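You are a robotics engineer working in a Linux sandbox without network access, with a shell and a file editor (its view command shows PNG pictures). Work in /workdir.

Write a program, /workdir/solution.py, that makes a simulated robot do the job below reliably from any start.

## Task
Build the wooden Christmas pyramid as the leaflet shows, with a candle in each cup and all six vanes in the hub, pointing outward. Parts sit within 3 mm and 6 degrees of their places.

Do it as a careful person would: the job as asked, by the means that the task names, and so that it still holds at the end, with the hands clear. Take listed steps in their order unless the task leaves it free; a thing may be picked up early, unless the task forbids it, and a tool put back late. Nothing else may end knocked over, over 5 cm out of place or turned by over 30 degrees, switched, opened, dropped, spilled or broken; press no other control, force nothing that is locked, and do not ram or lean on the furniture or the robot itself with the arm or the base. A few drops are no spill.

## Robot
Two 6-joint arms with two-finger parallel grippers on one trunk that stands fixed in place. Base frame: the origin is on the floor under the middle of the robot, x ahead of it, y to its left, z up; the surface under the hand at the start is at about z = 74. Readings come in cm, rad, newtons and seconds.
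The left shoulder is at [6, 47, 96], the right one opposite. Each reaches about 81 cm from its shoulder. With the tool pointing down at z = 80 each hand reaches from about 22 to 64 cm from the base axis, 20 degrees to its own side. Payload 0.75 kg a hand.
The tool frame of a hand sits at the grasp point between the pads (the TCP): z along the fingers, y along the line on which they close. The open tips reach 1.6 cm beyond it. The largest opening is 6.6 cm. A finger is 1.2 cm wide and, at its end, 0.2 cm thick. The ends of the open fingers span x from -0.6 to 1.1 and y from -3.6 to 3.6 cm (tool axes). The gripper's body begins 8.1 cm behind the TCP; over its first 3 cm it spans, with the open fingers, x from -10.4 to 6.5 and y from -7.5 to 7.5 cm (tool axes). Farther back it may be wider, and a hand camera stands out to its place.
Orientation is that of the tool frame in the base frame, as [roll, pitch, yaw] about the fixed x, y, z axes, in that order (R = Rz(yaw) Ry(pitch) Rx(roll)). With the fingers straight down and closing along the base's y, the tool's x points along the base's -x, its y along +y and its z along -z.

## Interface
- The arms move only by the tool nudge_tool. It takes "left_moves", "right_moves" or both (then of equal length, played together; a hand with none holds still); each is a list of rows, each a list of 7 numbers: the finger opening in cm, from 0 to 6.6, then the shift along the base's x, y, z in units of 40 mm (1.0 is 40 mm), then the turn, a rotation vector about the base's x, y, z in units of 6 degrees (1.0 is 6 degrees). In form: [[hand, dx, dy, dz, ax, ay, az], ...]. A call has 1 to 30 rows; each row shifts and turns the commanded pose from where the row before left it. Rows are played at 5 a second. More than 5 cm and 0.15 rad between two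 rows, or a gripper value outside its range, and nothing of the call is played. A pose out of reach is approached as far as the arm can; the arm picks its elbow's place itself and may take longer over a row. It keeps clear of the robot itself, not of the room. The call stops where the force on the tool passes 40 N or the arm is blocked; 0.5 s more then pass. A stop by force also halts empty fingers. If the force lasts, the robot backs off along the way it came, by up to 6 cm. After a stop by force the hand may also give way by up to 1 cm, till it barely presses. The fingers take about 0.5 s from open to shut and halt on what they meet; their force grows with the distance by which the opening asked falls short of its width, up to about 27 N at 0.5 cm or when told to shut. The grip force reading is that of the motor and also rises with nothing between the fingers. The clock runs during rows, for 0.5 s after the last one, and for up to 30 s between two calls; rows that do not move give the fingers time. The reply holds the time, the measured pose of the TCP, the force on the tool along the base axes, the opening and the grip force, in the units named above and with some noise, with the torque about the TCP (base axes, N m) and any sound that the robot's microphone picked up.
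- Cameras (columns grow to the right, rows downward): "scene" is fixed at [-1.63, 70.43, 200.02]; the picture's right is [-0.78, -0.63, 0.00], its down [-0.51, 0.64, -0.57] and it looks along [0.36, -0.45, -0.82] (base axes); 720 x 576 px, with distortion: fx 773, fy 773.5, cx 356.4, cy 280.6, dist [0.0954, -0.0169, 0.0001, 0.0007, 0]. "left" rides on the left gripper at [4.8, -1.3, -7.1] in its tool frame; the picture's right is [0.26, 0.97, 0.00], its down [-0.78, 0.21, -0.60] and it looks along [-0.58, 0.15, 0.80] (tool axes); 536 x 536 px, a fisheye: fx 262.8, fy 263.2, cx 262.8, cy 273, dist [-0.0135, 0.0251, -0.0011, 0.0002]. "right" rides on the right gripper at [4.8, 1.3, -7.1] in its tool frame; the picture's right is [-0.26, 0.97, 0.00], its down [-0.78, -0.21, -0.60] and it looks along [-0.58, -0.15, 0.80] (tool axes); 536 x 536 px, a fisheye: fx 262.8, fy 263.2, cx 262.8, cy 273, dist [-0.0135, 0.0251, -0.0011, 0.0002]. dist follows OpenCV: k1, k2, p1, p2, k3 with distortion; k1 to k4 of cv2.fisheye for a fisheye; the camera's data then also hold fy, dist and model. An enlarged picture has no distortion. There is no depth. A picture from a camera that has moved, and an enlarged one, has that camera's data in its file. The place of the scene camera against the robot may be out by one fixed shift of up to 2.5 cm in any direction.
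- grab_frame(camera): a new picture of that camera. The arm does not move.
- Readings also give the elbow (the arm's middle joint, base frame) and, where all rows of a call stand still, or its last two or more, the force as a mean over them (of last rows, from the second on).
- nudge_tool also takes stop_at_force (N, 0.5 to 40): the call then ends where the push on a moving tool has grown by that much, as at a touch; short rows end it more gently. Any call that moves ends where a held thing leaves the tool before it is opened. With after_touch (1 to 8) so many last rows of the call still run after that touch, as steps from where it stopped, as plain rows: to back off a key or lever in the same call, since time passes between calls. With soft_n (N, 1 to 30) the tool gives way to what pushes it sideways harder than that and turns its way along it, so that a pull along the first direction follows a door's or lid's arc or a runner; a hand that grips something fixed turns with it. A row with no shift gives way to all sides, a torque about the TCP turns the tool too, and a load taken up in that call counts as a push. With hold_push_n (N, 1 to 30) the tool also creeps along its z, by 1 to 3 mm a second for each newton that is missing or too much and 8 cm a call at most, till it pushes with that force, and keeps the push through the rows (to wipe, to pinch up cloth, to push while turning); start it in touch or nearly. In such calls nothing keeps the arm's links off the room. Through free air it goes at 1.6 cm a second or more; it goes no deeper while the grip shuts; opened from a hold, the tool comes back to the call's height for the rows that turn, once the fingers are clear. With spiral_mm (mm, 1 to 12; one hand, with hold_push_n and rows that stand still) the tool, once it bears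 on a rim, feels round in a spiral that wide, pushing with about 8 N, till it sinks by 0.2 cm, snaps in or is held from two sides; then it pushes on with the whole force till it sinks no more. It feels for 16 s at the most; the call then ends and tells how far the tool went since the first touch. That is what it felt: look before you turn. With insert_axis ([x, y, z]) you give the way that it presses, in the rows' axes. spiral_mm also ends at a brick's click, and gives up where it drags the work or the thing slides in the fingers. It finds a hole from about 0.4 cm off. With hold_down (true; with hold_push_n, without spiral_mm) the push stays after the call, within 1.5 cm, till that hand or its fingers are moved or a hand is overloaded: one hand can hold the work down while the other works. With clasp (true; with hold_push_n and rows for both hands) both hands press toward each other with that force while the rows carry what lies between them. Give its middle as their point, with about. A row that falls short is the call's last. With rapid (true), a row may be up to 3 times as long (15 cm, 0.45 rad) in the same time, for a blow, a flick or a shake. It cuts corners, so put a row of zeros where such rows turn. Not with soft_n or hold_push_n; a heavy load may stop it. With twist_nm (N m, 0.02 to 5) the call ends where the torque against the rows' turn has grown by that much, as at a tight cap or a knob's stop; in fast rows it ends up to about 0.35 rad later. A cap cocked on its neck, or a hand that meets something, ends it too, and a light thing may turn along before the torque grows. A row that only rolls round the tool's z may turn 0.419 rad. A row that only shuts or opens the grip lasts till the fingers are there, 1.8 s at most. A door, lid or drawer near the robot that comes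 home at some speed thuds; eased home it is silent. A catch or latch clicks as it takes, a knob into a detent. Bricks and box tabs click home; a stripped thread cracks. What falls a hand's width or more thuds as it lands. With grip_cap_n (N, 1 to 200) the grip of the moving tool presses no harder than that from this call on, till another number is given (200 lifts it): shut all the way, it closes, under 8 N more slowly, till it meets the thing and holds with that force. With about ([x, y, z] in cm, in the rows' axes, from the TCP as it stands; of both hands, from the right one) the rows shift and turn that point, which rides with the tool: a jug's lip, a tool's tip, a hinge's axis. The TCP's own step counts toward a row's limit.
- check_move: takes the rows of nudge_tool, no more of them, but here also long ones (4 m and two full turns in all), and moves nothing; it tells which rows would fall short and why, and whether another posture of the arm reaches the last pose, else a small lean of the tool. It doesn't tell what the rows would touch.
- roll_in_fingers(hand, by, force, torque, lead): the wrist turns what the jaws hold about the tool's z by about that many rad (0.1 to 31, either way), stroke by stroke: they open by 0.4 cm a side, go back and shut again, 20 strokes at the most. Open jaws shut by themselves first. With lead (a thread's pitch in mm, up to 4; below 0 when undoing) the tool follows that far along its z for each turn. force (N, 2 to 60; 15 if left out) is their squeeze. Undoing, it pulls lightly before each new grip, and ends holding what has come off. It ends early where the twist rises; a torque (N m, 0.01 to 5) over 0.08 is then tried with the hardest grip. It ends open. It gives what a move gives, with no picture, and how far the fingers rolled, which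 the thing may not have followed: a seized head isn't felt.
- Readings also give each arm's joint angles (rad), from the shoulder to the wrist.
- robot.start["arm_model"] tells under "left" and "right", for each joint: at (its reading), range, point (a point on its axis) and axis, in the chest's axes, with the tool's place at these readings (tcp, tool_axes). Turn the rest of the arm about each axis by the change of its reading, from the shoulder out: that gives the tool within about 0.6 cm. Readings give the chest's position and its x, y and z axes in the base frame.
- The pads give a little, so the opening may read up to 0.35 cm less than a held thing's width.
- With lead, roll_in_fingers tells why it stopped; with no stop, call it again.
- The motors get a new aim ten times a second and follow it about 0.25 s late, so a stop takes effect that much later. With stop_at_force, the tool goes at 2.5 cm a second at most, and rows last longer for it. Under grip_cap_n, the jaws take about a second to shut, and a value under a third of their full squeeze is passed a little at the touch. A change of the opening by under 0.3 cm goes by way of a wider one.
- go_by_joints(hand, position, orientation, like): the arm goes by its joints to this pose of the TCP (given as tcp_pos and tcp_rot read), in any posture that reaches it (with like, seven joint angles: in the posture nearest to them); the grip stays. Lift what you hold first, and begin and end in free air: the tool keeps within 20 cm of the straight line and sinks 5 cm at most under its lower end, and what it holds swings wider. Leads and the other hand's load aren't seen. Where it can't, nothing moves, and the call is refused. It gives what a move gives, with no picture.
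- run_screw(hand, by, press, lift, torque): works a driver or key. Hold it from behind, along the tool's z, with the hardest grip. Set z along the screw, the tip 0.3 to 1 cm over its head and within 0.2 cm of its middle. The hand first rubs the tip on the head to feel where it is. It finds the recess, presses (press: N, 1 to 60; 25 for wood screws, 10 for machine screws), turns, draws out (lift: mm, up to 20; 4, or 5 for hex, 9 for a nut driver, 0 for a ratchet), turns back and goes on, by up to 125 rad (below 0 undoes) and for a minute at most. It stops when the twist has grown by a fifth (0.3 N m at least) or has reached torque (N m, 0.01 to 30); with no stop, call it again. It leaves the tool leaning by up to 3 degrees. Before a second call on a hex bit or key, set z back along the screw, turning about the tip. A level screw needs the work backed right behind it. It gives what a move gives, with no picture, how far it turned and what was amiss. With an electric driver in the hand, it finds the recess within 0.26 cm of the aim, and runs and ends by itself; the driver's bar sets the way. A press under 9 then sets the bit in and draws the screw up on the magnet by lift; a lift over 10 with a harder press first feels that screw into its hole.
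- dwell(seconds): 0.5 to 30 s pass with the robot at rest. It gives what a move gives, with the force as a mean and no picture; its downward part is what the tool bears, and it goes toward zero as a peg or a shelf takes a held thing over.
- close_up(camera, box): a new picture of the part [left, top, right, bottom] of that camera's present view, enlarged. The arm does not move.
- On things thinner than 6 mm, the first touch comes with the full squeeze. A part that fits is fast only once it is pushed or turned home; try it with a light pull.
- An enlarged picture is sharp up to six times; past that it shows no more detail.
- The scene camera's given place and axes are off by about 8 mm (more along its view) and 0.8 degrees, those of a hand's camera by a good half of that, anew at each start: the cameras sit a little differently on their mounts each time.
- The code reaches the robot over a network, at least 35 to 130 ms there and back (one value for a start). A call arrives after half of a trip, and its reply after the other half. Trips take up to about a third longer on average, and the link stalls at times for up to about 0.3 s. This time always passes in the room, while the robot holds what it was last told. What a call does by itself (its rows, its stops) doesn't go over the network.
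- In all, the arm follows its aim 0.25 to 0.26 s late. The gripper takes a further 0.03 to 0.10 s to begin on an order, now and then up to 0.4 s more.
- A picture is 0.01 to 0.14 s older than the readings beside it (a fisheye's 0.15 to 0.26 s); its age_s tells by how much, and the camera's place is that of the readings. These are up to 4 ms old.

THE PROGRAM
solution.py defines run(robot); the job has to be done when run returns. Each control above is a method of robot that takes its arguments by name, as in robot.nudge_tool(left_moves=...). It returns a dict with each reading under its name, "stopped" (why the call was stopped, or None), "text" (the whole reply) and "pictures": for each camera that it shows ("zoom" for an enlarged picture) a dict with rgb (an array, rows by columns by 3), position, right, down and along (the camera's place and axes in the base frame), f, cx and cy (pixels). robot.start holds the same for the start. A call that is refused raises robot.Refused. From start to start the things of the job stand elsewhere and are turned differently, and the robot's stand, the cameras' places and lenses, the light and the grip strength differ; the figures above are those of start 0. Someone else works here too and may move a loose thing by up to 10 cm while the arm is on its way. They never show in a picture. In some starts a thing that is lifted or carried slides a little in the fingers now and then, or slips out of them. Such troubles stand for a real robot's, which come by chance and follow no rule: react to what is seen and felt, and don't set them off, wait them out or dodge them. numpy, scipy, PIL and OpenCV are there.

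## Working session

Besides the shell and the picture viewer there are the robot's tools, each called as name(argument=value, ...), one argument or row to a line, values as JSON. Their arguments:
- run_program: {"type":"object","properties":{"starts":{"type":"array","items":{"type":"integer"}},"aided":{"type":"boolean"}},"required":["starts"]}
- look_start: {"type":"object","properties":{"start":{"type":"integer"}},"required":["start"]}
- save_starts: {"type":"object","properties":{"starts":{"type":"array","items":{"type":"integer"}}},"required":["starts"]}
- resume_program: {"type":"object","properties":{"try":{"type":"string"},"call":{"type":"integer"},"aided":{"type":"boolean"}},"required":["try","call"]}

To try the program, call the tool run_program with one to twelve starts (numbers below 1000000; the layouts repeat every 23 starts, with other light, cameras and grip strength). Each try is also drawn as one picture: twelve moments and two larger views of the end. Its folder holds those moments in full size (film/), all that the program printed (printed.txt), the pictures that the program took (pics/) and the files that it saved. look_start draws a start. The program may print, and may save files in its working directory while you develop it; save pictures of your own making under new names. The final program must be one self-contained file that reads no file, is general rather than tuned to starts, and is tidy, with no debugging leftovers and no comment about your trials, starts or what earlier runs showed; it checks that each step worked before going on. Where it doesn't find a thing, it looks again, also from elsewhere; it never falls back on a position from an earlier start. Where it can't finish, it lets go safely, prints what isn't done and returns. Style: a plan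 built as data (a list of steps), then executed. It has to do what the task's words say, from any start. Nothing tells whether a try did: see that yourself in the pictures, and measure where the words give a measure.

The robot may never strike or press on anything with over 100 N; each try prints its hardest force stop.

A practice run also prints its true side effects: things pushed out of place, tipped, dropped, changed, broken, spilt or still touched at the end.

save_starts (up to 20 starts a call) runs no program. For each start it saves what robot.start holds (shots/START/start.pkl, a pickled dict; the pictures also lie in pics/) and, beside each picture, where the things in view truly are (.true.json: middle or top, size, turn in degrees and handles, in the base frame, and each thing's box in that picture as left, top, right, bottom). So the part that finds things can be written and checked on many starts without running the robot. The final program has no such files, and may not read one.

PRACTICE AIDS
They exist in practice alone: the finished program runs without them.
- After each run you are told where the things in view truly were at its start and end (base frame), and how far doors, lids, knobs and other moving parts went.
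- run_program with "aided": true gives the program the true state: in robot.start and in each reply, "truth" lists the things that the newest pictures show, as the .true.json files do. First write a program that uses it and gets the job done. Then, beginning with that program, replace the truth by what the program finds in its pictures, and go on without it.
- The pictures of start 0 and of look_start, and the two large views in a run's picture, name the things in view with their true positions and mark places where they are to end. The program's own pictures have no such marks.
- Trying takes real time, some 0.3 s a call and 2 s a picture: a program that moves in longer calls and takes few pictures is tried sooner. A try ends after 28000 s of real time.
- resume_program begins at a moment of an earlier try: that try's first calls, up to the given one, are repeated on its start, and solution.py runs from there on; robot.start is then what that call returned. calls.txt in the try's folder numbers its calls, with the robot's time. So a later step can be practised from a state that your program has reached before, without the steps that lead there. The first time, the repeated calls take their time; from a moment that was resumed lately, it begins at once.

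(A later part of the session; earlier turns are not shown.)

```bash
cd /workdir; cat src/70_search.py src/72_survey.py src/73_seat.py src/74_grips.py
```

```text
# ---------------------------------------------------------------- finding things

def on_table(shape, T, choice=None):
    """The resting pose nearest to T, of the first so many."""
    rest = min(shape.rests[:choice], key=lambda rest: abs(place(rest, shape.middle)[2] - place(T, shape.middle)[2])
               + 3 * (abs(rest[2, 2] - T[2, 2]) if len(shape.limbs) else norm(rest[2, :3] - T[2, :3])))
    M = T[:3, :3] @ rest[:3, :3].T
    if len(shape.limbs) and abs(rest[2, 2]) < 0.99:
        M = np.outer(T[:3, 2], rest[:3, 2])
    rest = pose(about_z(np.arctan2(M[1, 0] - M[0, 1], M[0, 0] + M[1, 1]))) @ rest
    return shifted(rest, (place(T, shape.middle) - place(rest, shape.middle)) * [1, 1, 0])


def lookalikes(shape, T):
    """Poses with much the same outline: a vane may be rolled about its length."""
    rolls = np.arange(4 if shape is SHAPES["vane"] else 1) * 90 * DEG
    return [T @ BLADE @ pose(turn(X * roll)) @ inverse(BLADE) for roll in rolls]


class Search:
    """Looks in a set of views for things that the known ones do not explain."""

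    CORNER, CELL, COUNTS = np.array([14, -84, TABLE]), 0.4, np.array([230, 420, 70])

    def __init__(self, views, known):
        self.views, self.known, self.grids = views, known, {}
        self.masks = [view.uncovered(known + view.robot) for view in views]
        self.floor = self.CORNER + np.stack(np.meshgrid(range(92), range(168), 0, indexing="ij"), -1)[:, :, 0]

    def votes(self, points, colour):
        """How many views show the colour at each point, and how many see the point at all."""
        yes, every = np.zeros((2, *points.shape[:-1]), np.float32)
        for view, mask in zip(self.views, self.masks):
            pixels = view.project(unplace(view.T, points).astype(np.float32))
            u, v = np.moveaxis(np.clip(pixels + 0.5, 0, view.size - 1).astype(int), -1, 0)
            sees = view.holds(pixels) & mask[v, u]
            yes += sees * view.materials[colour][v, u] / 255
            every += sees
        return yes, every

    def filled(self, points, colour):
        """From 0 to 1: how surely there is something of this colour at each point."""
        if colour not in self.grids:
            self.grids[colour] = np.full(self.COUNTS.prod(), -1, np.int8)
        grid = self.grids[colour]
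        cells = np.moveaxis(((points - self.CORNER) / self.CELL).astype(int), -1, 0)
        cells = np.ravel_multi_index(tuple(cells), self.COUNTS, mode="clip")
        new = np.unique(cells[grid[cells] < 0])
        yes, every = self.votes(self.CORNER + (np.c_[np.unravel_index(new, self.COUNTS)] + 0.5) * self.CELL, colour)
        grid[new] = 100 * (yes + 0.1) / (3 * every - 2 * yes + 0.5)
        return grid[cells] / 100 * (points[..., 2] > TABLE - 0.3)

    def table_outline(self):
        yes, every = self.votes(self.floor, BLUE)
        blue = cv2.morphologyEx((yes > 0.5 * every).astype(np.uint8), cv2.MORPH_OPEN, np.ones((2, 2)))
        labels = cv2.connectedComponents(cv2.dilate(blue, np.ones((3, 3))))[1] * blue
        top = labels == np.bincount(labels[labels > 0], minlength=1).argmax()
        return ConvexHull(self.floor[top][:, :2]).equations

    def scores(self, shape, R, p):
        """For a stack of poses: how well the shape is filled and the air beside it empty."""
        skin = shape.skin[np.random.default_rng(0).permutation(len(shape.skin))]
        kinds = skin[:, 6] * 2 + (np.abs(skin[:, 5]) > 0.7)
        skin = np.vstack([skin[kinds == kind][:40] for kind in np.unique(kinds)])
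        total = 0
        for colour in np.unique(skin[:, 6]).astype(int):
            points, normals = np.split(skin[skin[:, 6] == colour, :6], 2, axis=1)
            air = points + (0.7 + shape.radius / 25) * normals
            inner, outer = (np.swapaxes(R @ v.T, 1, 2) + p[:, None] for v in (points - 0.12 * normals, air))
            weights = (shape.distances(air) > 0.4) * (1.01 - (R[:, 2] @ normals.T) ** 2)
            total = total + self.filled(inner, colour).mean(1) - 2 * (inner[..., 2] < TABLE - 0.3).mean(1)
            total = total - 0.7 * (self.filled(outer, colour) * weights).sum(1) / weights.sum(1)
        return total

    def guesses(self, shape, seeds, tilt):
        """Poses that score well, best first, from random trials that lean by about tilt."""
        def jolt(count, size):
            return Rotation.from_rotvec(RANDOM.normal(0, 1, (count, 3)) * size).as_matrix()

        def distinct(R, middles, scores, count):
            order = np.argsort(-scores)
            keys, kept = np.c_[middles[:, :2] / 3, R[:, :, 2] if len(shape.limbs) else R[:, :, 0]], []
            while len(order) and len(kept) < count:
                kept.append(order[0])
                order = order[norm(keys[order] - keys[order[0]], axis=1) > 1]
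            return kept

        def judged(R, middles):
            return self.scores(shape, R, middles - R @ shape.middle) - 0.1 * tilt * (middles[:, 2] - level)

        count = int(np.clip(30 * len(seeds), 1500, 5000))
        rests = np.array(shape.rests)
        rests = rests[RANDOM.integers(len(rests), size=count)]
        R = jolt(count, [tilt, tilt, 0]) @ jolt(count, 9 * Z) @ rests[:, :3, :3]
        hits = shape.skin[RANDOM.integers(len(shape.skin), size=count), :3]
        middles = seeds[RANDOM.integers(len(seeds), size=count)] + (R @ (shape.middle - hits)[..., None])[..., 0]
        middles[:, 2] = rests[:, 2, :3] @ shape.middle + rests[:, 2, 3] + RANDOM.uniform(0, 4 * tilt, count)
        level = middles[:, 2].mean()
        best = distinct(R, middles, judged(R, middles), 40)
        R, middles = R[best], middles[best]
        for size in np.geomspace(1, 0.15, 16 if tilt else 8):
            size = size * (np.arange(20 * len(R)) % 20 > 0)[:, None] * [1, 1, 1]
            R = jolt(len(size), size * [tilt / 2, tilt / 2, 0.3]) @ R.repeat(20, 0)
            middles = middles.repeat(20, 0) + RANDOM.normal(0, size * [1, 1, tilt] * (0.4 + shape.radius / 12))
            scores = judged(R, middles)
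            best = scores.reshape(-1, 20).argmax(1) + np.arange(0, len(R), 20)
            R, middles, scores = R[best], middles[best], scores[best]
        return [pose(R[k], middles[k] - R[k] @ shape.middle) for k in distinct(R, middles, scores, 7) if scores[k] > 0.1]

    def check(self, shape, T, tilt, nested=0.3):
        """Fit the edges in the best views; give a mark from 0 to 1 and the pose."""
        def worth(pair):
            view, mask = pair
            pixels = view.project(unplace(view.T, place(T, shape.cloud)))
            u, v = pixels[view.holds(pixels)].astype(int).T
            return -mask[v, u].sum() / norm(view.T[:3, 3] - T[:3, 3])

        views = [view for view, _ in sorted(zip(self.views, self.masks), key=worth)[:4]]
        size = 0.3 + shape.radius / 40
        cov = spread([size, size, 0.05 + 0.7 * tilt], [0.008 + 0.3 * tilt] * 2 + [0.7 / shape.radius], T[:3, :3])
        about = adjoint(pose(p=shape.middle))
        found = fit(shape, T, about @ cov @ about.T, views, self.known)
        if found is None or found.seen < 0.25:
            return 0, T
        body = [(shape, found.T)]
        overlap = -min(clearance(body, self.known, 0) + nested, headroom(body) + 0.3, 0)
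        blue, every = self.votes(place(found.T, shape.skin[:, :3] - 0.12 * shape.skin[:, 3:6]), BLUE)
        return found.quality - 0.5 * overlap - 2 * max(blue.sum() / (every.sum() + 1) - 0.03, 0), found.T

    def find(self, shape, allowed, likely=()):
        """The best mark and pose for a thing of this shape over the allowed part of the table."""
        def best():
            return max(found, key=lambda pair: pair[0])

        found = [(0, None)] + [self.check(shape, T, 0, 2) for T in likely
                               if self.scores(shape, T[None, :3, :3], T[None, :3, 3])[0] > 0.05]
        spots = self.floor[allowed(self.floor)]
        spots = np.vstack([spots + 0.9 * Z, spots + [0.5, 0.5, 2.0], spots + [0.5, 0, 3.5]])
        seeds = spots[self.filled(spots, shape.colour) > 0.45]
        for tilt, enough in ((0, 0.7), (0.6, 0.7), (0, 0.6), (0.6, 0.6), (0, 0.5), (0.6, 0.5)) if len(seeds) else ():
            tilt *= shape.portable
            for T in self.guesses(shape, seeds, tilt) if best()[0] < enough else ():
                for twin in lookalikes(shape, T) if best()[0] < 0.7 else ():
                    mark, twin = self.check(shape, twin if tilt else on_table(shape, twin), tilt)
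                    found.append((mark - 0.08 * tilt, twin))
        return best()


STATIONS = [(34, 14, 103, -15, 0), (46, 12, 105, -45, 15), (50, 30, 104, -25, 10),
            (50, 48, 104, -10, 5), (36, 54, 103, 15, -5), (33, 34, 102, -60, 0)]
KIT = ["leaflet", "fir", "crossbar", "spindle", "rack", "holder", *["candle"] * 4, "hub", "stand", *["vane"] * 6]
FOUND = 0.45


def station(hand, x, y, z, yaw, lean):
    R = about_z(-SIDE[hand] * yaw * DEG) @ about_y(np.pi - lean * DEG)
    return pose(R, [x, -SIDE[hand] * y, z])


def overview(arm, stray=0.0):
    """Wide views from above one arm's half of the table."""
    park(arm.partner)
    views = []
    for numbers in STATIONS:
        T = station(arm.hand, *(numbers + stray * RANDOM.uniform(-1, 1, 5) * [6, 7, 0, 40, 10]))
        if slack(joints_for(arm.hand, T)) > 0 and find_route(arm, T):
            travel(arm, T)
            views.append(arm.cell.picture(arm))
    return views


def revisit(cell, views, measure=lambda view: None):
    """Measure in earlier views, then place their cameras by all that is known."""
    for action in (measure, cell.situate):
        for view in views:
            cell.recall(view.readings)
            action(view)
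    cell.recall(cell.reply)


def usual_places(cell, kind):
    """The free holes in the block in which parts of this kind come."""
    block, holes = HOMES.get(kind, (None, []))
    places = [(thing, thing.T @ hole) for thing in cell.all(block) for hole in holes]
    return [(host, T) for host, T in places if all(norm(T[:3, 3] - thing.T[:3, 3]) > 1 for thing in cell.all(kind))]


def discover(cell, thing, views, near=None):
    """Look for a thing in the views and, if it is there, add it to the known ones."""
    def allowed(points):
        return (cell.inland(points) > 0) & (near is None or norm((points - near)[..., :2], axis=-1) < 22)

    homes = usual_places(cell, thing.kind)
    mark, T = Search(views, cell.bodies()).find(thing.shape, allowed, [home for _, home in homes])
    if mark > FOUND:
        thing.lay(T, 0.4)
        for host, home in homes:
            if norm(home[:3, 3] - T[:3, 3]) < 0.8 and apart(home, T) < 5:
                thing.put(host, home, [0.1, 0.1, 0.05], 0.03, home)
        cell.things.append(thing)
        revisit(cell, views, lambda view: cell.track(thing, view))
    return mark > FOUND


def find_base(cell, views):
    """Find the base in a single view, then bring all views into agreement on it."""
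    cell.table = Search(views, []).table_outline()
    base, best = Thing(cell.belief, "base"), (0, None)
    for view in sorted(views, key=lambda view: abs(view.T[1, 3]))[:6]:
        if best[0] < 0.65:
            found = Search([view], []).find(base.shape, lambda points: cell.inland(points) > 0)
            best = max(best, found, key=lambda pair: pair[0])
    if best[0] > FOUND:
        base.lay(best[1], 2.0)
        cell.things.append(base)
        views.sort(key=lambda view: norm(view.T[:3, 3] - base.middle))
        revisit(cell, views, lambda view: cell.track(base, view))
        cell.table = Search(views, cell.bodies()).table_outline()
    return best[0] > FOUND


def survey(cell):
    """Learn where the cameras sit, how the readings err and where everything lies."""
    views, missing = [], [Thing(cell.belief, kind) for kind in KIT]
    for arm in cell.arms.values():
        arm.glide(shifted(arm.T, Z * max(0.5, 103 - arm.T[2, 3])), 2)
    for stray in (0, 1, 1):
        fresh = []
        for arm in cell.arms.values():
            own = overview(arm, stray)
            for shape, T in finger_bodies(np.eye(4), WIDE):
                finger = Frame(cell.belief, arm, T, spread(0.03, 0.004))
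                revisit(cell, own, lambda view: cell.measure(finger, shape, view, []))
            fresh += own
        views = fresh + views[:6]
        revisit(cell, views, lambda view: [cell.track(thing, view) for thing in cell.things])
        if cell.things or find_base(cell, views):
            missing = [thing for thing in missing if not discover(cell, thing, views)]
        if not any(thing.shape.portable for thing in missing):
            break
    return missing


# ---------------------------------------------------------------- the leaflet's steps

Step = namedtuple("Step", "name part host places mouths")
CUP_SEATS = [pose(p=cup + CUP_FLOOR * Z) for cup in CUPS]
PLAN = [
    *[Step(f"candle {k + 1} in a cup", "candle", "base", CUP_SEATS, [CUP_RIM - CUP_FLOOR]) for k in range(4)],
    Step("spindle in the bearing", "spindle", "base", [pose(p=CUP_FLOOR * Z)], [14.6, CUP_RIM - CUP_FLOOR]),
    Step("fir over the spindle", "fir", "base", [pose(p=(CUP_FLOOR + CAROUSEL_TOP) * Z)],
         [SPINDLE_LENGTH - CAROUSEL_TOP]),
    Step("crossbar on the posts", "crossbar", "base", [pose(p=POST_SHOULDER * Z)],
         [CUP_FLOOR + SPINDLE_LENGTH - POST_SHOULDER, POST_TOP - POST_SHOULDER]),
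    Step("hub on the spindle", "hub", "base", [pose(p=(CUP_FLOOR + SPINDLE_LENGTH - HUB_BORE) * Z)], [HUB_BORE]),
    *[Step(f"vane {k + 1} in the hub", "vane", "hub", SLOTS, [TAB]) for k in range(6)],
]


class Seat(namedtuple("Seat", "host local mouths")):
    """A part's place on its host; the mouths are the heights above it at which the part enters something."""

    @property
    def T(self):
        return self.host.T @ self.local


# ---------------------------------------------------------------- grips

Grip = namedtuple("Grip", "T skew slant width gape cost seating")
STANDOFF = 4.5


def fan(point, closing, along, tilts, width, cost=0.0, seating=0.0, skew=0 * X, gape=None, slant=0 * X):
    """Grips at one point of a part: the tool's pose in the part's axes, tilted about the closing line.

    On the table the jaws may come at the part turned by a skew (degrees), so that closing turns it into line,
    and may set it down turned further by a slant, from which it rolls to rest.
    """
    grips = []
    for tilt in tilts:
        z = turn(closing * tilt * DEG) @ along
        for y in (closing, -closing):
            R = np.c_[np.cross(y, z), y, z]
            T, *turned = (pose(turn(v * DEG) @ R, point) @ pose(p=-PINCH) for v in (0 * X, skew, skew + slant))
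            grips.append(Grip(T, *inverse(T) @ turned, width, gape or width + 1.6, cost + (tilt / 110) ** 2, seating))
    return grips


def make_grips():
    _, across, face = BLADE[:3, :3].T
    vane = fan([0.2, 0, 1.0], Y, -Z, range(-30, 61, 10), 1.2, slant=35 * X)
    bar = fan([2.5, 0, 0.85], Y, -Z, range(0, 73, 12), 2.6) + fan([5, 0, 0.85], Y, -Z, range(36, 73, 12), 2.6, 1)
    for way in (-1, 1):
        bar += fan([3.2, 0, 0.6], Z, way * Y, range(-40, 41, 20), 1.2, 1)
        for skew, gape in ((25, 5.2), (46, WIDE)):
            bar += fan([1, 0, 0.85], Y, -Z, range(30, 71, 20), 2.6, skew / 15, np.inf, way * skew * Z, gape)
        vane += fan(place(BLADE, [6.6, 0.7 * way, 0]), -way * face, -way * across, range(-40, 81, 20), 0.26, 0, np.inf)
    vane += fan(place(BLADE, [6.7, 0, 0]), across, -face, range(-40, 41, 20), 4.1, 1, np.inf, slant=25 * X)
    vane += fan(place(BLADE, [3.6, 0, 0.05]), across, face, range(-30, 31, 15), 2.45, 1, np.inf, slant=-70 * X)
    for skew in (22, 44, 62):
        vane += fan(place(BLADE, [6.6, -0.7, 0]), face, across, range(-40, 41, 20), 0.26, (skew / 40) ** 2, np.inf,
                    -skew * X, 2.2 + skew / 35)
    return dict(
        candle=fan(5.2 * Z, Y, -Z, range(0, 91, 15), 1.4),
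        spindle=fan(17.5 * Z, Y, -Z, range(0, 76, 15), 1.0) + fan(12.5 * Z, Y, -Z, range(45, 91, 15), 1.0),
        fir=fan(6.55 * Z, Y, -Z, range(30, 91, 10), 2.6) + fan(4.55 * Z, Y, -Z, range(0, 91, 15), 3.6, 0.2),
        hub=fan(3.7 * Z, Y, -Z, range(0, 71, 14), 2.2) + fan([3.0, 0, 1.1], Z, -X, (-25, 0, 25), 2.2, 6),
        crossbar=bar, vane=vane)


GRIPS = make_grips()
SYMMETRIES = {kind: np.array([pose(about_z(2 * np.pi * k / count)) for k in range(count)])
              for kind, count in dict(candle=24, spindle=24, fir=24, hub=24, crossbar=2, vane=1).items()}


def backed(T, distance=STANDOFF):
    return shifted(T, -distance * T[:3, 2])


def strain(hand, T):
    """How awkward tool poses are for the arm; infinite where it can't take them."""
    q = joints_for(hand, T)
    spare = slack(q)
    return np.where(spare > 0.04, 3 * ramp(spare, 0.35, 0.04) ** 2 + 0.1 * q[..., 3] ** 2 + 0.02 * q[..., 5] ** 2, np.inf)
```

```bash
cd /workdir; cat src/76_transfer.py src/78_look.py src/80_skills.py
```

```text
# ---------------------------------------------------------------- from where a part is to its seat

Leg = namedtuple("Leg", "action arm grip tool taker")
LIFT = 3.5


class Transfer:
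    """The cheapest chain of grips that takes a part to a seat, by way of the table or the other hand."""

    def __init__(self, cell, thing, seats):
        self.cell, self.thing, self.seats, self.found = cell, thing, seats, {}
        self.holds = [(arm, grip) for arm in cell.arms.values() for grip in GRIPS[thing.kind]]
        if thing.grip:
            self.holds.append((thing.parent, thing.grip._replace(T=inverse(thing.local))))
        self.spaces = {arm: Space(arm, [thing], partner=False) for arm in cell.arms.values()}
        self.turns = SYMMETRIES[thing.kind]
        self.own = np.array([grip.cost + sum(1.5 for hand, T in thing.failures if hand is arm and apart(T, grip.T) < 7)
                             for arm, grip in self.holds])
        self.places = {"pick": [thing.T], "seat": [seat.T for seat in seats]}
        self.lifts = {"pick": LIFT, "lay": LIFT, "pass": 0, "seat": seats[0].mouths[0] + 1}
        self.options = {action: self.strains(action, places) for action, places in self.places.items()}
        self.costs = {"pick": self.options["pick"].min((1, 2)) + self.own,
                      "seat": self.options["seat"].min((1, 2)) + [grip.seating for _, grip in self.holds]}
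        if thing.parent or apart(thing.T, on_table(thing.shape, thing.T, 1)) > 3:
            self.costs["pick"][[grip.skew.trace() < 3.99 for _, grip in self.holds]] = np.inf
        if thing.grip:
            self.costs["pick"] = np.r_[np.full(len(self.holds) - 1, np.inf), 0]
            self.found["pick", (len(self.holds) - 1,)], self.own[-1] = None, np.inf

    def tools(self, action, grip, places):
        """The tool's pose for each place and symmetry of the part."""
        extra = {"pick": grip.skew, "lay": grip.slant}.get(action, np.eye(4))
        tools = np.array(places)[:, None] @ (self.turns @ grip.T @ extra)
        if action == "lay":
            tools[..., 2, 3] -= headroom([(self.thing.shape, tools[0, 0] @ inverse(grip.T))])
        return tools

    def strains(self, action, places):
        """For each hold, place and symmetry: the worst strain at the grip, behind it and above it."""
        rows, lift = [], self.lifts[action]
        for arm, grip in self.holds:
            tools = self.tools(action, grip, places)
            poses = [tools, tools @ pose(p=-STANDOFF * Z)] + ([pose(p=lift * Z) @ tools] if lift else [])
            rows.append(strain(arm.hand, np.array(poses)).max(0))
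        return np.array(rows, np.float32)

    def add_stopovers(self):
        """Free places on the table and in the air where the grip can be changed."""
        shape, others = self.thing.shape, self.cell.bodies([self.thing])

        def free_spots(low, high, margin, count):
            spots = RANDOM.uniform(low, high, (20 * count, 3))
            room = np.min([other.beyond(unplace(T, spots)) for other, T in others] + [self.cell.inland(spots)], axis=0)
            return spots[np.argsort(-np.minimum(room, margin), kind="stable")[:count]]

        few, rest = len(self.turns) > 2, shape.rests[0]
        radius = norm((place(rest, shape.corners) - place(rest, shape.middle))[:, :2], axis=1).max()
        rest = shifted(rest, -place(rest, shape.middle) * [1, 1, 0])
        self.places["lay"] = [pose(about_z(RANDOM.uniform(0, 2 * np.pi)), spot * [1, 1, 0]) @ rest for spot in
                              free_spots([26, -45, TABLE], [58, 45, TABLE], radius + 2.5, 70 if few else 200)]
        self.places["pass"] = [pose(Rotation.from_quat(RANDOM.normal(size=4)).as_matrix(), spot) @ pose(p=-shape.middle)
                               for spot in free_spots([28, -22, 83], [50, 22, 100], radius + 3, 60 if few else 700)]
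        self.options.update({action: self.strains(action, self.places[action]) for action in ("lay", "pass")})
        self.options["again"] = self.strains("pick", self.places["lay"])
        for action, then, price in (("lay", "again", 2.0), ("pass", "pass", 2.5)):
            giving, taking = self.options[action].min(2), self.options[then].min(2)
            self.costs[action] = np.array([(row + taking).min(1) for row in giving]) + self.own + price
        hands = np.array([arm.hand for arm, _ in self.holds])
        points = np.array([place(grip.T, [PINCH, -9 * Z]) for _, grip in self.holds])
        roomy = np.any([(norm(place(T, points) - points[:, None], axis=3) > [3, 10]).all(2) for T in self.turns], axis=0)
        self.costs["pass"][(hands == hands[:, None]) | ~roomy | [grip.skew.trace() < 3.99 for _, grip in self.holds]] = np.inf

    def squeeze(self, action, arm, grip, tool):
        """The cost of coming near other things while gripping or letting go there."""
        path, room = [(backed(tool, d), grip.gape) for d in (0, 1.5, STANDOFF)], 1.0 if self.lifts[action] else 3.0
        wanted = room
        for T, opening in path + [(shifted(tool, z * Z), grip.width) for z in np.arange(self.lifts[action], 1, -2.5)]:
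            room = self.spaces[arm].room(T, opening, limit=room)
            if room < 0.08 + (wanted - 1) / 2:
                return np.inf
        return 2 * (1 - room / wanted) ** 2

    def best(self, action, hold, places, strains):
        """The cheapest of a hold's options at these places, as cost and leg."""
        (arm, grip), best = self.holds[hold], (np.inf, None)
        tools = self.tools(action, grip, places)
        for m, s in zip(*np.unravel_index(np.argsort(strains, axis=None), strains.shape)):
            if strains[m, s] < best[0] - 0.1:
                cost = strains[m, s] + self.squeeze(action, arm, grip, tools[m, s])
                if cost < best[0]:
                    best = cost, Leg(action, arm, grip, tools[m, s], self.seats[m] if action == "seat" else None)
        return best

    def examine(self, action, holds):
        """Check one link of a chain for collisions; give what that adds to its cost, and its leg."""
        first, places = self.options[action][holds[0]], self.places[action]
        if len(holds) == 1:
            cost, leg = self.best(action, holds[0], places, first)
            return cost - first.min(), leg
        second, (other, grip) = self.options["again" if action == "lay" else action][holds[1]], self.holds[holds[1]]
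        both, best = first.min(1) + second.min(1), (np.inf, None)
        for m in np.argsort(both)[:12]:
            if both[m] < best[0] - 1:
                cost, leg = self.best(action, holds[0], places[m:m + 1], first[m:m + 1])
                strains = second[m] + cost
                for s in np.flatnonzero(np.isfinite(strains)) if action == "pass" else ():
                    taker = arm_bodies(other.hand, places[m] @ self.turns[s] @ grip.T, grip.gape)
                    room = clearance(arm_bodies(leg.arm.hand, leg.tool, leg.grip.gape), taker, 2.5)
                    strains[s] += 2.5 - room if room > 1.0 else np.inf
                    if room < 0 and len(self.turns) == 1:
                        return np.inf, None
                cost, taking = self.best("pick" if action == "lay" else action, holds[1], places[m:m + 1], strains[None])
                if cost < best[0]:
                    best = cost, leg._replace(taker=taking)
        return best[0] - both.min(), best[1]

    def cheapest(self):
        """The cost and the links of the cheapest chain with two stopovers at the most."""
        totals, chains = self.costs["pick"], [[("pick", (k,))] for k in range(len(self.holds))]
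        actions, best = [action for action in ("lay", "pass") if action in self.costs], (np.inf, [])
        for _ in range(3 if actions else 1):
            k = int((totals + self.costs["seat"]).argmin())
            best = min(best, (totals[k] + self.costs["seat"][k], chains[k] + [("seat", (k,))]), key=lambda v: v[0])
            if actions:
                onward = np.vstack([totals[:, None] + self.costs[action] for action in actions])
                ways, origins = np.divmod(onward.argmin(0), len(totals))
                totals = onward.min(0)
                chains = [chains[i] + [(actions[w], (int(i), k))] for k, (w, i) in enumerate(zip(ways, origins))]
        return best

    def solve(self):
        """The total cost and the legs of the best chain that is free of collisions."""
        for _ in range(1000):
            cost, chain = self.cheapest()
            link = next((link for link in chain[-1:] + chain if link not in self.found), None)
            if cost > 3.5 and "lay" not in self.costs:
                self.add_stopovers()
            elif link:
                extra, self.found[link] = self.examine(*link)
                self.costs[link[0]][link[1]] += extra
            else:
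                return cost, [self.found[link] for link in chain if self.found[link]]
        return np.inf, []


# ---------------------------------------------------------------- looking at the work

class Lost(Setback):
    """A thing is not where it was."""

    def __init__(self, thing):
        super().__init__(f"the {thing.kind} is not where it was")
        self.thing = thing


SIGHT = unit([0, -0.35, 1])
SEATED_PLAY = {"spindle": (0.02, [0.015, 0.015, 0]), "hub": (0.04, [0.015, 0.015, 0.04]), "fir": (0.05, 0.015)}


def viewpoints(arm, points, others=(), keep_off=(), reach=(15, 30), rise=0.4):
    """Tool poses from which the camera sees the points, across the other lines of sight; best first."""
    middle, mount, space = points.mean(0), arm.camera.local, Space(arm)
    space.obstacles += list(keep_off)
    turns = Rotation.from_quat(RANDOM.normal(size=(6000, 4))).as_matrix()
    rays, distances = turns @ mount[:3, :3] @ SIGHT, RANDOM.uniform(*reach, len(turns))
    eyes, tools = middle - rays * distances[:, None], np.tile(np.eye(4), (len(turns), 1, 1))
    tools[:, :3, :3], tools[:, :3, 3] = turns, eyes - turns @ mount[:3, 3]
    costs = strain(arm.hand, tools) + distances / 15 + 3 * (rays[:, 2] + rise) ** 2 + 9 * (rays[:, 2] > -0.1)
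    for eye in others:
        costs += 3 * (rays @ unit(middle - eye)) ** 2
    found = []
    for k in np.argsort(costs)[:150]:
        if costs[k] < (sorted(found)[2][0] if len(found) > 2 else 12) and space.room(tools[k], WIDE, limit=4) > 3.5:
            found.append((costs[k] + 6 * concealed(space.obstacles, eyes[k], points).mean(), k))
    return [tools[k] for _, k in sorted(found)[:3]]


def go_and_watch(arm, points, **options):
    """Take an empty hand to where it sees the points; tell whether there is such a place."""
    arm.opening = WIDE
    goal = next((T for T in viewpoints(arm, points, **options) if find_route(arm, T)), None)
    if goal is not None:
        travel(arm, goal)
    return goal is not None


def sight(arms, things, points=None, jolt=1.0):
    """Close-ups by these hands that bring the things' places up to date; one that is plainly gone is lost."""
    points = place(things[0].T, things[0].shape.corners) if points is None else points
    for thing in things:
        if thing.grip:
            thing.loosen(0.01, 0.004, thing.parent.T @ pose(p=PINCH))
        elif thing.seat:
            thing.loosen(*SEATED_PLAY.get(thing.kind, (0.01, 0.005)), thing.T)
        else:
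            thing.loosen([0.05, 0.05, 0], 0.003 * Z, pose(p=thing.middle))
    marks = {thing: [] for thing in things}
    for arm in arms:
        view = arm.cell.picture(arm, points)
        for thing in things:
            marks[thing].append(arm.cell.track(thing, view, jolt))
    for thing in things:
        told = [mark for mark in marks[thing] if mark is not None]
        if told and max(told) < GOOD_FIT:
            raise Lost(thing)


def rides_on(thing, host):
    return thing is host or isinstance(thing.parent, Thing) and rides_on(thing.parent, host)


def find_again(cell, thing):
    """Look for a thing around its last place, and then all over the table."""
    last, views = thing.T, []
    riders = [other for other in cell.things if rides_on(other, thing) and other is not thing]
    spot = np.r_[thing.middle[:2], TABLE + 1]
    free = sorted((arm for arm in cell.arms.values() if not arm.held), key=lambda arm: norm(shoulder(arm.hand) - spot))
    fence = [(shape, shifted(T, 8 * way)) for shape, T in [t.body for t in [thing, *riders]] for way in ring(6)]
    park(free[0].partner)
    for _ in range(3):
        if go_and_watch(free[0], spot + 7 * ring(8), others=[view.T[:3, 3] for view in views], keep_off=fence,
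                        reach=(24, 42), rise=0.85):
            views.append(cell.picture(free[0]))
    for stray in (None, 0, 1):
        if stray is not None:
            views = [view for arm in free for view in overview(arm, stray)] + views[-3:]
        known, cell.things = cell.things, [other for other in cell.things if other not in [thing, *riders]]
        revisit(cell, views, lambda view: [cell.track(other, view) for other in cell.things])
        if discover(cell, thing, views, spot if stray is None else None):
            if riders:
                thing.local = min((thing.local @ pose(about_z(way)) for way in (0, np.pi)), key=lambda T: apart(T, last))
                thing.lay(thing.T, 0.2)
            cell.things += riders
            return
        cell.things = known
    cell.things = [other for other in cell.things if other not in [thing, *riders]]
    raise Setback(f"the {thing.kind} is nowhere to be seen")


# ---------------------------------------------------------------- handling parts

def approach(arm, goal, thing):
    """Go to a pose near a thing, with a look on the way whether it is still there."""
    if norm(arm.T[:3, 3] - goal[:3, 3]) > 14:
        travel(arm, goal, 9)
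        expected = thing.T
        sight([arm], [thing], jolt=2.0)
        if apart(expected, thing.T) > 3 and not thing.seat:
            raise Setback(f"the {thing.kind} has moved")
    travel(arm, goal)


def grasp(leg, thing, hold):
    """Close the jaws on a thing; hold is the tool's pose in the thing's axes."""
    arm, grip = leg.arm, leg.grip
    skewed = leg.action == "pick" and grip.skew.trace() < 3.99
    arm.opening = grip.gape
    approach(arm, backed(thing.T @ hold), thing)
    sight([arm], [thing])
    if norm(arm.miss(backed(thing.T @ hold))) > 1.5 or apart(arm.T, backed(thing.T @ hold)) > 9:
        raise Setback(f"the {thing.kind} has moved")
    arm.glide(backed(thing.T @ hold, 2.2))
    sight([arm], [thing])
    arm.glide(thing.T @ hold, 0.5, False)
    arm.settle(thing.T @ hold, 0.08)
    if skewed:
        for opening, rise in ((1.6, 0), (1.2, 0.2), (0.8, 0.4), (0.4, 0.5)):
            arm.opening = opening + grip.width - 0.26
            arm.glide(shifted(thing.T @ hold, rise * (thing.kind == "vane") * Z), free=False)
    arm.jaws(0)
    if arm.width < 0.05 or not skewed and abs(arm.width + 0.13 - grip.width) > 0.4:
        thing.failures.append((arm, grip.T))
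        arm.jaws(grip.gape)
        arm.glide(backed(arm.T))
        raise Setback(f"the jaws missed the {thing.kind}")
    T = arm.T @ inverse(grip.T if skewed or len(SYMMETRIES[thing.kind]) > 1 else hold)
    if thing.kind == "hub":
        T = arm.T @ inverse(hold)
    thing.put(arm, T, np.array([0.15, 0.06, 0.15]) * (1 + 2 * skewed), np.array([0.02, 0.04, 0.02]) * (1 + 3 * skewed),
              arm.T @ pose(p=PINCH))
    thing.grip, thing.seat = grip, None


def let_go(arm, gape):
    """Ease off, open the jaws and draw back."""
    arm.follow([arm.T], False)
    arm.jaws(arm.width + 0.5)
    arm.opening = gape
    arm.glide(backed(arm.T), 0.7)


def pick(leg, thing):
    park(leg.arm.partner)
    grasp(leg, thing, inverse(thing.T) @ leg.tool)
    leg.arm.glide(shifted(leg.arm.T, LIFT * Z), 0.5)
    sight([leg.arm], [thing])


def hand_over(leg, thing):
    hold = inverse(leg.tool @ thing.local) @ leg.taker.tool
    park(leg.arm.partner)
    travel(leg.arm, leg.tool)
    sight([leg.arm], [thing])
    grasp(leg.taker, thing, hold)
    let_go(leg.arm, leg.grip.gape)
    sight([leg.arm, leg.taker.arm], [thing])


def lower(arm, tool_at, height, to, step):
    """Go down in steps, each of which is also the most that the hand presses; tell whether it got there."""
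    stalls = 0
    while height() > to and stalls < 2:
        before = height()
        aim = max(before - step, to - 0.25)
        arm.glide(tool_at(aim), 0.15 + step / 8, False)
        stalls = stalls + 1 if before - height() < 0.3 * (before - aim) else 0
    return height() <= to


def set_down(leg, thing):
    arm = leg.arm
    park(arm.partner)
    travel(arm, shifted(leg.tool, LIFT * Z))
    view = arm.cell.picture(arm)
    for other in arm.cell.things:
        arm.cell.track(other, view, 1.0 if other is thing else 0.0)
    down = shifted(leg.tool, -headroom([(thing.shape, leg.tool @ thing.local)]) * Z)
    arm.glide(shifted(down, 0.5 * Z), 0.6)
    lower(arm, lambda h: shifted(down, h * Z), lambda: headroom([thing.body]), -0.5, 0.3)
    thing.grip = None
    thing.lay(on_table(thing.shape, thing.T, 1), 0.2 if leg.grip.slant.trace() > 3.99 else 0.8)
    let_go(arm, leg.grip.gape)
    sight([arm], [thing], jolt=2.0)


class Insertion:
    """Takes a held part into its seat, watched by the other hand."""

    def __init__(self, leg, thing):
        self.arm, self.seat, self.thing = leg.arm, leg.taker, thing
        self.home = inverse(self.seat.host.T) @ leg.tool @ thing.local
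        self.tip = thing.shape.low[2] * Z
        self.guides = self.arm.cell.all("spindle") if thing.kind in ("fir", "crossbar", "hub") else []
        self.eyes, self.probe = [self.arm], np.zeros(3)

    def part_at(self, height):
        """The part's pose so high above its seat; at the spindle's top it follows the spindle's lean."""
        T = self.seat.host.T @ self.home @ pose(p=height * Z + self.probe)
        for spindle in self.guides:
            off = unplace(T, place(spindle.T, SPINDLE_LENGTH * Z)) * [1, 1, 0] + self.probe
            T = T @ pose(p=off * ramp(self.seat.mouths[0] - height, 3.0, 1.0))
        return T

    def tool_at(self, height):
        return self.part_at(height) @ inverse(self.thing.local)

    def height(self):
        return unplace(self.seat.T, place(self.thing.T, self.tip))[2] - self.tip[2]

    def around(self, height, radius):
        return place(self.part_at(height), self.tip + radius * ring(8))

    def look(self, mouth):
        points = np.vstack([place(self.thing.T, self.thing.shape.corners), self.around(mouth - 2, 3)])
        if self.seat.host.shape.portable:
            points = np.vstack([points, place(self.seat.host.T, self.seat.host.shape.corners)])
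        points = points[norm(points - place(self.part_at(mouth), self.tip), axis=1) < 9.5]
        sight(self.eyes, [self.seat.host, self.thing, *self.guides], points)

    def line_up(self, mouth, above):
        for _ in range(3):
            self.arm.settle(self.tool_at(mouth + above), 0.15)
            self.look(mouth)
            above = 0.5
            if norm(self.arm.miss(self.tool_at(mouth + above), place(self.thing.local, self.tip))) < 0.4:
                break
        self.arm.settle(self.tool_at(mouth + 0.25), 0.04, place(self.thing.local, self.tip))

    def enter(self, mouth, above):
        for attempt in range(7):
            self.probe = 0.08 * ring(5)[2 * attempt % 5] * (attempt > 1)
            self.line_up(mouth, 0.5 if attempt else above)
            if lower(self.arm, self.tool_at, self.height, mouth - 0.6, 0.35):
                return
        raise Setback(f"the {self.thing.kind} does not go in")

    def run(self):
        arm, thing, first = self.arm, self.thing, self.seat.mouths[0]
        park(arm.partner)
        approach(arm, self.tool_at(first + 2), self.seat.host)
        way = [self.tool_at(h) for h in np.arange(0, first + 2, 4)] + [backed(self.tool_at(0))]
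        if go_and_watch(arm.partner, np.vstack([self.around(mouth + 0.3, 1.2) for mouth in self.seat.mouths[-1:]]),
                        others=[arm.camera.T[:3, 3]], keep_off=[b for T in way for b in arm_bodies(arm.hand, T, WIDE)]):
            self.eyes.append(arm.partner)
        for mouth in self.seat.mouths:
            lower(arm, self.tool_at, self.height, mouth + 2.5, 4)
            self.enter(mouth, min(self.height() - mouth, 2))
        lower(arm, self.tool_at, self.height, 1.2, 4)
        lower(arm, self.tool_at, self.height, -1.5, 0.45)
        gape, thing.grip, thing.seat = thing.grip.gape, None, self.seat
        thing.put(self.seat.host, self.seat.host.T @ self.home, [0.06, 0.06, 0.3], 0.03, thing.T)
        let_go(arm, gape)
        sight(self.eyes, [thing, self.seat.host])


ACTIONS = {"pick": pick, "pass": hand_over, "lay": set_down, "seat": lambda leg, thing: Insertion(leg, thing).run()}
```

```bash
cd /workdir; cat src/90_run.py dev/dbg.py dev/plan.py dev/lib.py dev/ed.py dev/draw.py sh.py
```

```text
# ---------------------------------------------------------------- working through the plan

def free_seats(cell, step):
    host = cell.all(step.host)[0]
    taken = [thing.seat.local for thing in cell.all(step.part) if thing.seat]
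    seats = [Seat(host, local, step.mouths) for local in step.places if not any(local is T for T in taken)]
    return seats if host.shape.portable else [max(seats, key=lambda seat: seat.T[0, 3])]


def advance(cell, step):
    """Do the next leg of a step."""
    loose = [thing for thing in cell.all(step.part) if not thing.seat]
    loose = [thing for thing in loose if thing.grip] or loose
    best = (np.inf, [], None)
    for thing in loose:
        if best[0] > 5:
            best = min(best, (*Transfer(cell, thing, free_seats(cell, step)).solve(), thing), key=lambda v: v[0])
    _, legs, thing = best
    if not legs:
        raise Setback(f"no way to bring a {step.part} to its place")
    ACTIONS[legs[0].action](legs[0], thing)


def undone(cell):
    """The steps whose parts are not in their seats."""
    seated, steps = [thing.kind for thing in cell.things if thing.seat], []
    for step in PLAN:
        if step.part in seated:
            seated.remove(step.part)
        else:
            steps.append(step)
    return steps


def recover(cell, setback):
    lost = [setback.thing] if isinstance(setback, Lost) else []
    for arm in cell.arms.values():
        thing = arm.held
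        if thing and arm.width < 0.05:
            thing.grip = None
            thing.lay(on_table(thing.shape, thing.T), 2)
            lost = [thing]
    for thing in lost:
        if not thing.grip and not thing.seat:
            find_again(cell, thing)


def build(cell):
    setbacks = 0
    while undone(cell) and setbacks < 4:
        try:
            advance(cell, undone(cell)[0])
        except Setback as setback:
            print("setback:", setback)
            setbacks += 1
            recover(cell, setback)


def run(robot):
    cell = Cell(robot)
    survey(cell)
    build(cell)
import pickle,time,os,sys,traceback
np.set_printoptions(precision=2,suppress=True,linewidth=200)
class D: calls=0; pics=0; truth={}; view=None; marks=[]; cell=None; resume=None; stop=None; limit=3000; t0=time.time(); out=None; raw=True
def log(*a):
    if D.out is None: D.out=open('log.txt','w',buffering=1)
    _print(f'[{D.calls}]',*a,file=D.out)
_print=print
def print(*a): log('PRINT',*a);_print(*a)
def wrap(owner,name):
    old=owner[name] if isinstance(owner,dict) else getattr(owner,name)
    def deco(f):
        new=lambda *a,**k:f(old,*a,**k)
        owner.__setitem__(name,new) if isinstance(owner,dict) else setattr(owner,name,new)
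    return deco
G=globals()
class Enough(Exception): pass
def flush():
    v=D.view
    if v is None: return
    D.view=None
    if D.marks or v.fisheye:
        if D.marks: D.cell.situate(v)
        im=overlay(v,D.cell.bodies(),1);cv2.putText(im,f'{v.n} '+' '.join(D.marks)[:70],(4,16),0,.45,(255,255,255),1,cv2.LINE_AA)
        os.makedirs('o',exist_ok=True);cv2.imwrite(f'o/{v.n}.jpg',im);log('  look',v.n,v.arm.hand[0],*D.marks)
    D.marks=[]
@wrap(Cell,'call')
def _(old,cell,name,**k):
    D.cell=cell;flush()
    if time.time()-D.t0>D.limit or os.path.exists('/tmp/stop'): raise Enough
    D.calls+=1;r=old(cell,name,**k)
    if r.get('truth'): D.truth=r['truth']
    if r.get('stopped'): log('STOPPED',r['stopped'])
    for line in r['text'].split('\n'):
        if 'sound' in line.lower() or 'heard' in line.lower(): log('SOUND',line[:200])
    return r
@wrap(Cell,'picture')
def _(old,cell,*a):
    v=old(cell,*a);v.n=D.calls;D.view=v;return v
@wrap(Cell,'track')
def _(old,cell,t,view,*a):
    A=inverse(view.arm.camera.T)@t.T;m=old(cell,t,view,*a);B=inverse(view.arm.camera.T)@t.T
    if view is D.view and (m is not None or not view.fisheye): D.marks.append(f"{t.kind[:3]}:"+('-' if m is None else f"{m*100:.0f}/{norm(place(A,t.shape.middle)-place(B,t.shape.middle))*10:.1f}mm/{norm(gap(A,B)[1])/DEG:.1f}d"))
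    return m
def force(arm): return np.array(arm.cell.reply[arm.hand+'_force'])
@wrap(Arm,'settle')
def _(old,arm,T,within,point=PINCH):
    c=D.calls;old(arm,T,within,point);flush()
    if D.calls>c: log('  settle',D.calls-c,arm.miss(T,point)*10)
@wrap(Arm,'jaws')
def _(old,arm,o):
    p=place(arm.T,PINCH);old(arm,o);log('  jaws',arm.hand[0],round(o,2),arm.width,'moved',(place(arm.T,PINCH)-p)*10,force(arm))
@wrap(Arm,'glide')
def _(old,arm,T,pace=1.0,free=True):
    p=place(arm.T,PINCH);old(arm,T,pace,free)
    if not free: log('   went',((place(arm.T,PINCH)-p)*10).round(1),'miss',(arm.miss(T)*10).round(1),'F',force(arm))
@wrap(G,'lower')
def _(old,arm,tool_at,height,to,step,*a):
    h=height();r=old(arm,tool_at,height,to,step,*a)
    if h>to: log('  lower %.2f -> %.2f (%.2f)'%(h,height(),to),r)
    return r
def true_of(t):
    c=[u for u in D.truth if KIND[u['name']]==t.kind]
    return min(c,key=lambda u:norm(t.middle-u['centre'])) if c else None
def state(t):
    u=true_of(t);s='' if u is None else f"TRUE {u['centre']} yaw {u['yaw']} tilt {u['tilt']}"
    if t.seat: E=inverse(t.seat.T)@t.T;s+=f" seat err {E[:3,3]*10} tilt {angle(E[:3,2],Z)/DEG:.1f}"
    return f"{t.kind} est {t.middle} tilt {angle(t.T[:3,2],Z)/DEG:.0f} {s}"
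for _n in list(ACTIONS):
    @wrap(ACTIONS,_n)
    def _(old,leg,t):
        log('==',leg.action,t.kind,leg.arm.hand,'w',leg.grip.width,'tilt %.0f'%(angle(leg.tool[:3,2],-Z)/DEG),'camup'*int(leg.tool[2,0]>.1),'skew %.0f'%(norm(turn_vector(leg.grip.skew[:3,:3]))/DEG),'q',joints_for(leg.arm.hand,leg.tool),'t',D.cell.reply['t'],'real %.0f cpu %.0f'%(time.time()-D.t0,time.process_time()))
        try: old(leg,t)
        finally: flush();log('  ->',state(t))
SHARED={**{('s',k):s for k,s in SHAPES.items()},**{('p',st.part,i,j):p for j,st in enumerate(PLAN) for i,p in enumerate(st.places)}}
class P(pickle.Pickler):
    def persistent_id(s,o):
        if o is D.cell.robot: return ('robot',)
        if isinstance(o,type) and G.get(o.__name__) is o: return ('c',o.__name__)
        return next((k for k,v in SHARED.items() if v is o),None)
def load(f,robot=None):
    class U(pickle.Unpickler):
        def persistent_load(s,k): return robot if k[0]=='robot' else G[k[1]] if k[0]=='c' else SHARED[k]
    return U(open(f,'rb')).load()
def snap(cell):
    for a in cell.arms.values(): a.lens.rgb=None
    cell.reply={k:v for k,v in cell.reply.items() if k!='pictures'};os.makedirs('s',exist_ok=True);P(open(f's/{D.calls}.pkl','wb')).dump(cell)
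@wrap(G,'advance')
def _(old,cell,step):
    D.cell=cell;snap(cell)
    if D.stop and step.name.startswith(D.stop): raise Enough
    old(cell,step)
@wrap(G,'sight')
def _(old,arms,*a,**k):
    snap(arms[0].cell);return old(arms,*a,**k)
@wrap(G,'run')
def _(old,robot):
    try:
        if robot.start['t']>0:
            D.calls=int(D.resume.split('/')[-1]);cell=load('/workdir/runs/%s/s/%s.pkl'%tuple(D.resume.split('/')),robot)
            log('resumed',cell.reply['t'],robot.start['t']);cell.reply=robot.start;cell.recall(robot.start);D.cell=cell;build(cell)
        else: old(robot)
    except Enough: log('enough')
    except Exception: log(traceback.format_exc());_print('CRASH',traceback.format_exc()[-300:])
    flush();log('END undone',len(undone(D.cell)),'real %.0f cpu %.0f'%(time.time()-D.t0,time.process_time()))
@wrap(Arm,'follow')
def _(old,arm,poses,*a,**k):
    q,aim,w=arm.q,arm.aim,np.r_[force(arm),arm.cell.reply[arm.hand+'_moment']]
    try: old(arm,poses,*a,**k)
    finally: pickle.dump((D.calls,arm.hand,a,q,arm.readings_for(poses[-1]),arm.q,aim,D.sent,w,np.r_[force(arm),arm.cell.reply[arm.hand+'_moment']],arm.cell.reply['t']),open('moves.pkl','ab'))
@wrap(Arm,'send')
def _(old,arm,aims,**k):
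    D.sent=aims[-1];return old(arm,aims,**k)
exec(open('/workdir/dev/lib.py').read())
class Fake:
    def __init__(s,start): s.start=start
def gname(t,l):
    G=GRIPS[t.kind];k=next((i for i,g in enumerate(G) if g is l.grip),-1)
    return f"{l.action[:3]}{l.arm.hand[0].upper()}{l.grip.width}/{angle(l.tool[:3,2],-Z)/DEG:.0f}{'^' if l.tool[2,0]>0.1 else ''}"+('~%.0f'%(norm(turn_vector(l.grip.skew[:3,:3]))/DEG) if l.action=='pick' and l.grip.skew.trace()<3.99 else '')
def world(st):
    W,table=pickle.load(open(f'/workdir/dev/world{st}.pkl','rb'))
    cell=Cell(Fake(pickle.load(open('/workdir/shots/0/start.pkl','rb'))));cell.table=table
    for k,T in W:
        t=Thing(cell.belief,k);t.local=T;cell.things.append(t)
    return cell
if __name__=='__main__':
  for st in sys.argv[1:]:
    cell=world(st);t0=time.time();b=cell.all('base')[0].T;out=[]
    for step in PLAN:
        t=[t for t in cell.all(step.part) if t.seat is None][0];host=cell.all(step.host)[0]
        seats=[Seat(host,p,step.mouths) for p in step.places if not any(u.seat and np.allclose(u.seat.local,p) for u in cell.all(step.part))]
        if step.part=='candle': seats=[max(seats,key=lambda s:s.T[0,3])]
        if step.part=='vane':
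            d=shoulder('left')-host.T[:3,3];host.local=pose(about_z(np.arctan2(d[1],d[0]))@seats[0].local[:3,:3].T,host.T[:3,3]);host.parent=None
        P=Transfer(cell,t,seats);cost,legs=P.solve()
        if not legs: out.append(f"!!{t.middle.round()} pick {P.costs['pick'].min():.1f} seat {P.costs['seat'].min():.1f} n {len(P.found)}")
        if cost>(7 if t.kind=='vane' else 2.5): out.append(f"{t.kind[:3]} {cost:.1f} "+' '.join(gname(t,l) for l in legs))
        s=legs[-1].taker if legs else seats[0];t.parent,t.local,t.seat=host,s.local,s
    print(st,b[:2,3].round(),round(np.arctan2(b[1,0],b[0,0])/DEG)%180,'%.0fs'%(time.time()-t0),' | '.join(out))
import glob,os,sys,pickle,json,time
os.environ.setdefault('OPENBLAS_NUM_THREADS','1')
for _f in sorted(glob.glob('/workdir/src/*.py')): exec(compile(open(_f).read(),_f,'exec'))
np.set_printoptions(precision=3,suppress=True,linewidth=200)
def sub(f,a,b):
    f='/workdir/src/'+f+'.py' if '/' not in f else f
    s=open(f).read(); assert s.count(a)==1,(f,a[:60],s.count(a)); open(f,'w').write(s.replace(a,b))
KIND={'pyramid base':'base','small red candle':'candle','carousel spindle':'spindle','turned fir':'fir','red crossbar':'crossbar','fan hub':'hub','fan vane':'vane','candle block':'holder','vane block':'rack','spindle block':'stand','pyramid leaflet':'leaflet'}
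def overlay(view,bodies,scale=1.4):
    im=cv2.resize(np.ascontiguousarray(view.rgb[...,::-1].astype(np.uint8)),None,fx=scale,fy=scale,interpolation=cv2.INTER_CUBIC)
    robot=view.robot;view.robot=[];every=bodies+robot
    for k,(s,T) in enumerate(every):
        px=edges_in_view(s,T,view,every[:k]+every[k+1:])[0][0]
        for p in px: cv2.circle(im,tuple((((p+.5)*scale-.5)*8).round().astype(int)),6,(0,255,0) if k<len(bodies) else (0,255,255),-1,cv2.LINE_AA,3)
    view.robot=robot
    return im
import sys,cv2,numpy as np
run=sys.argv[1].replace('_','_start');cols=int(sys.argv[2]);size=int(sys.argv[3])
ims=[cv2.resize(cv2.imread(f'/workdir/runs/{run}/o/{n}.jpg'),(size,size),interpolation=cv2.INTER_AREA) for n in sys.argv[4:]]
ims+=[0*ims[0]]*(-len(ims)%cols)
cv2.imwrite('/workdir/m.png',np.vstack([np.hstack(ims[i:i+cols]) for i in range(0,len(ims),cols)]))
```

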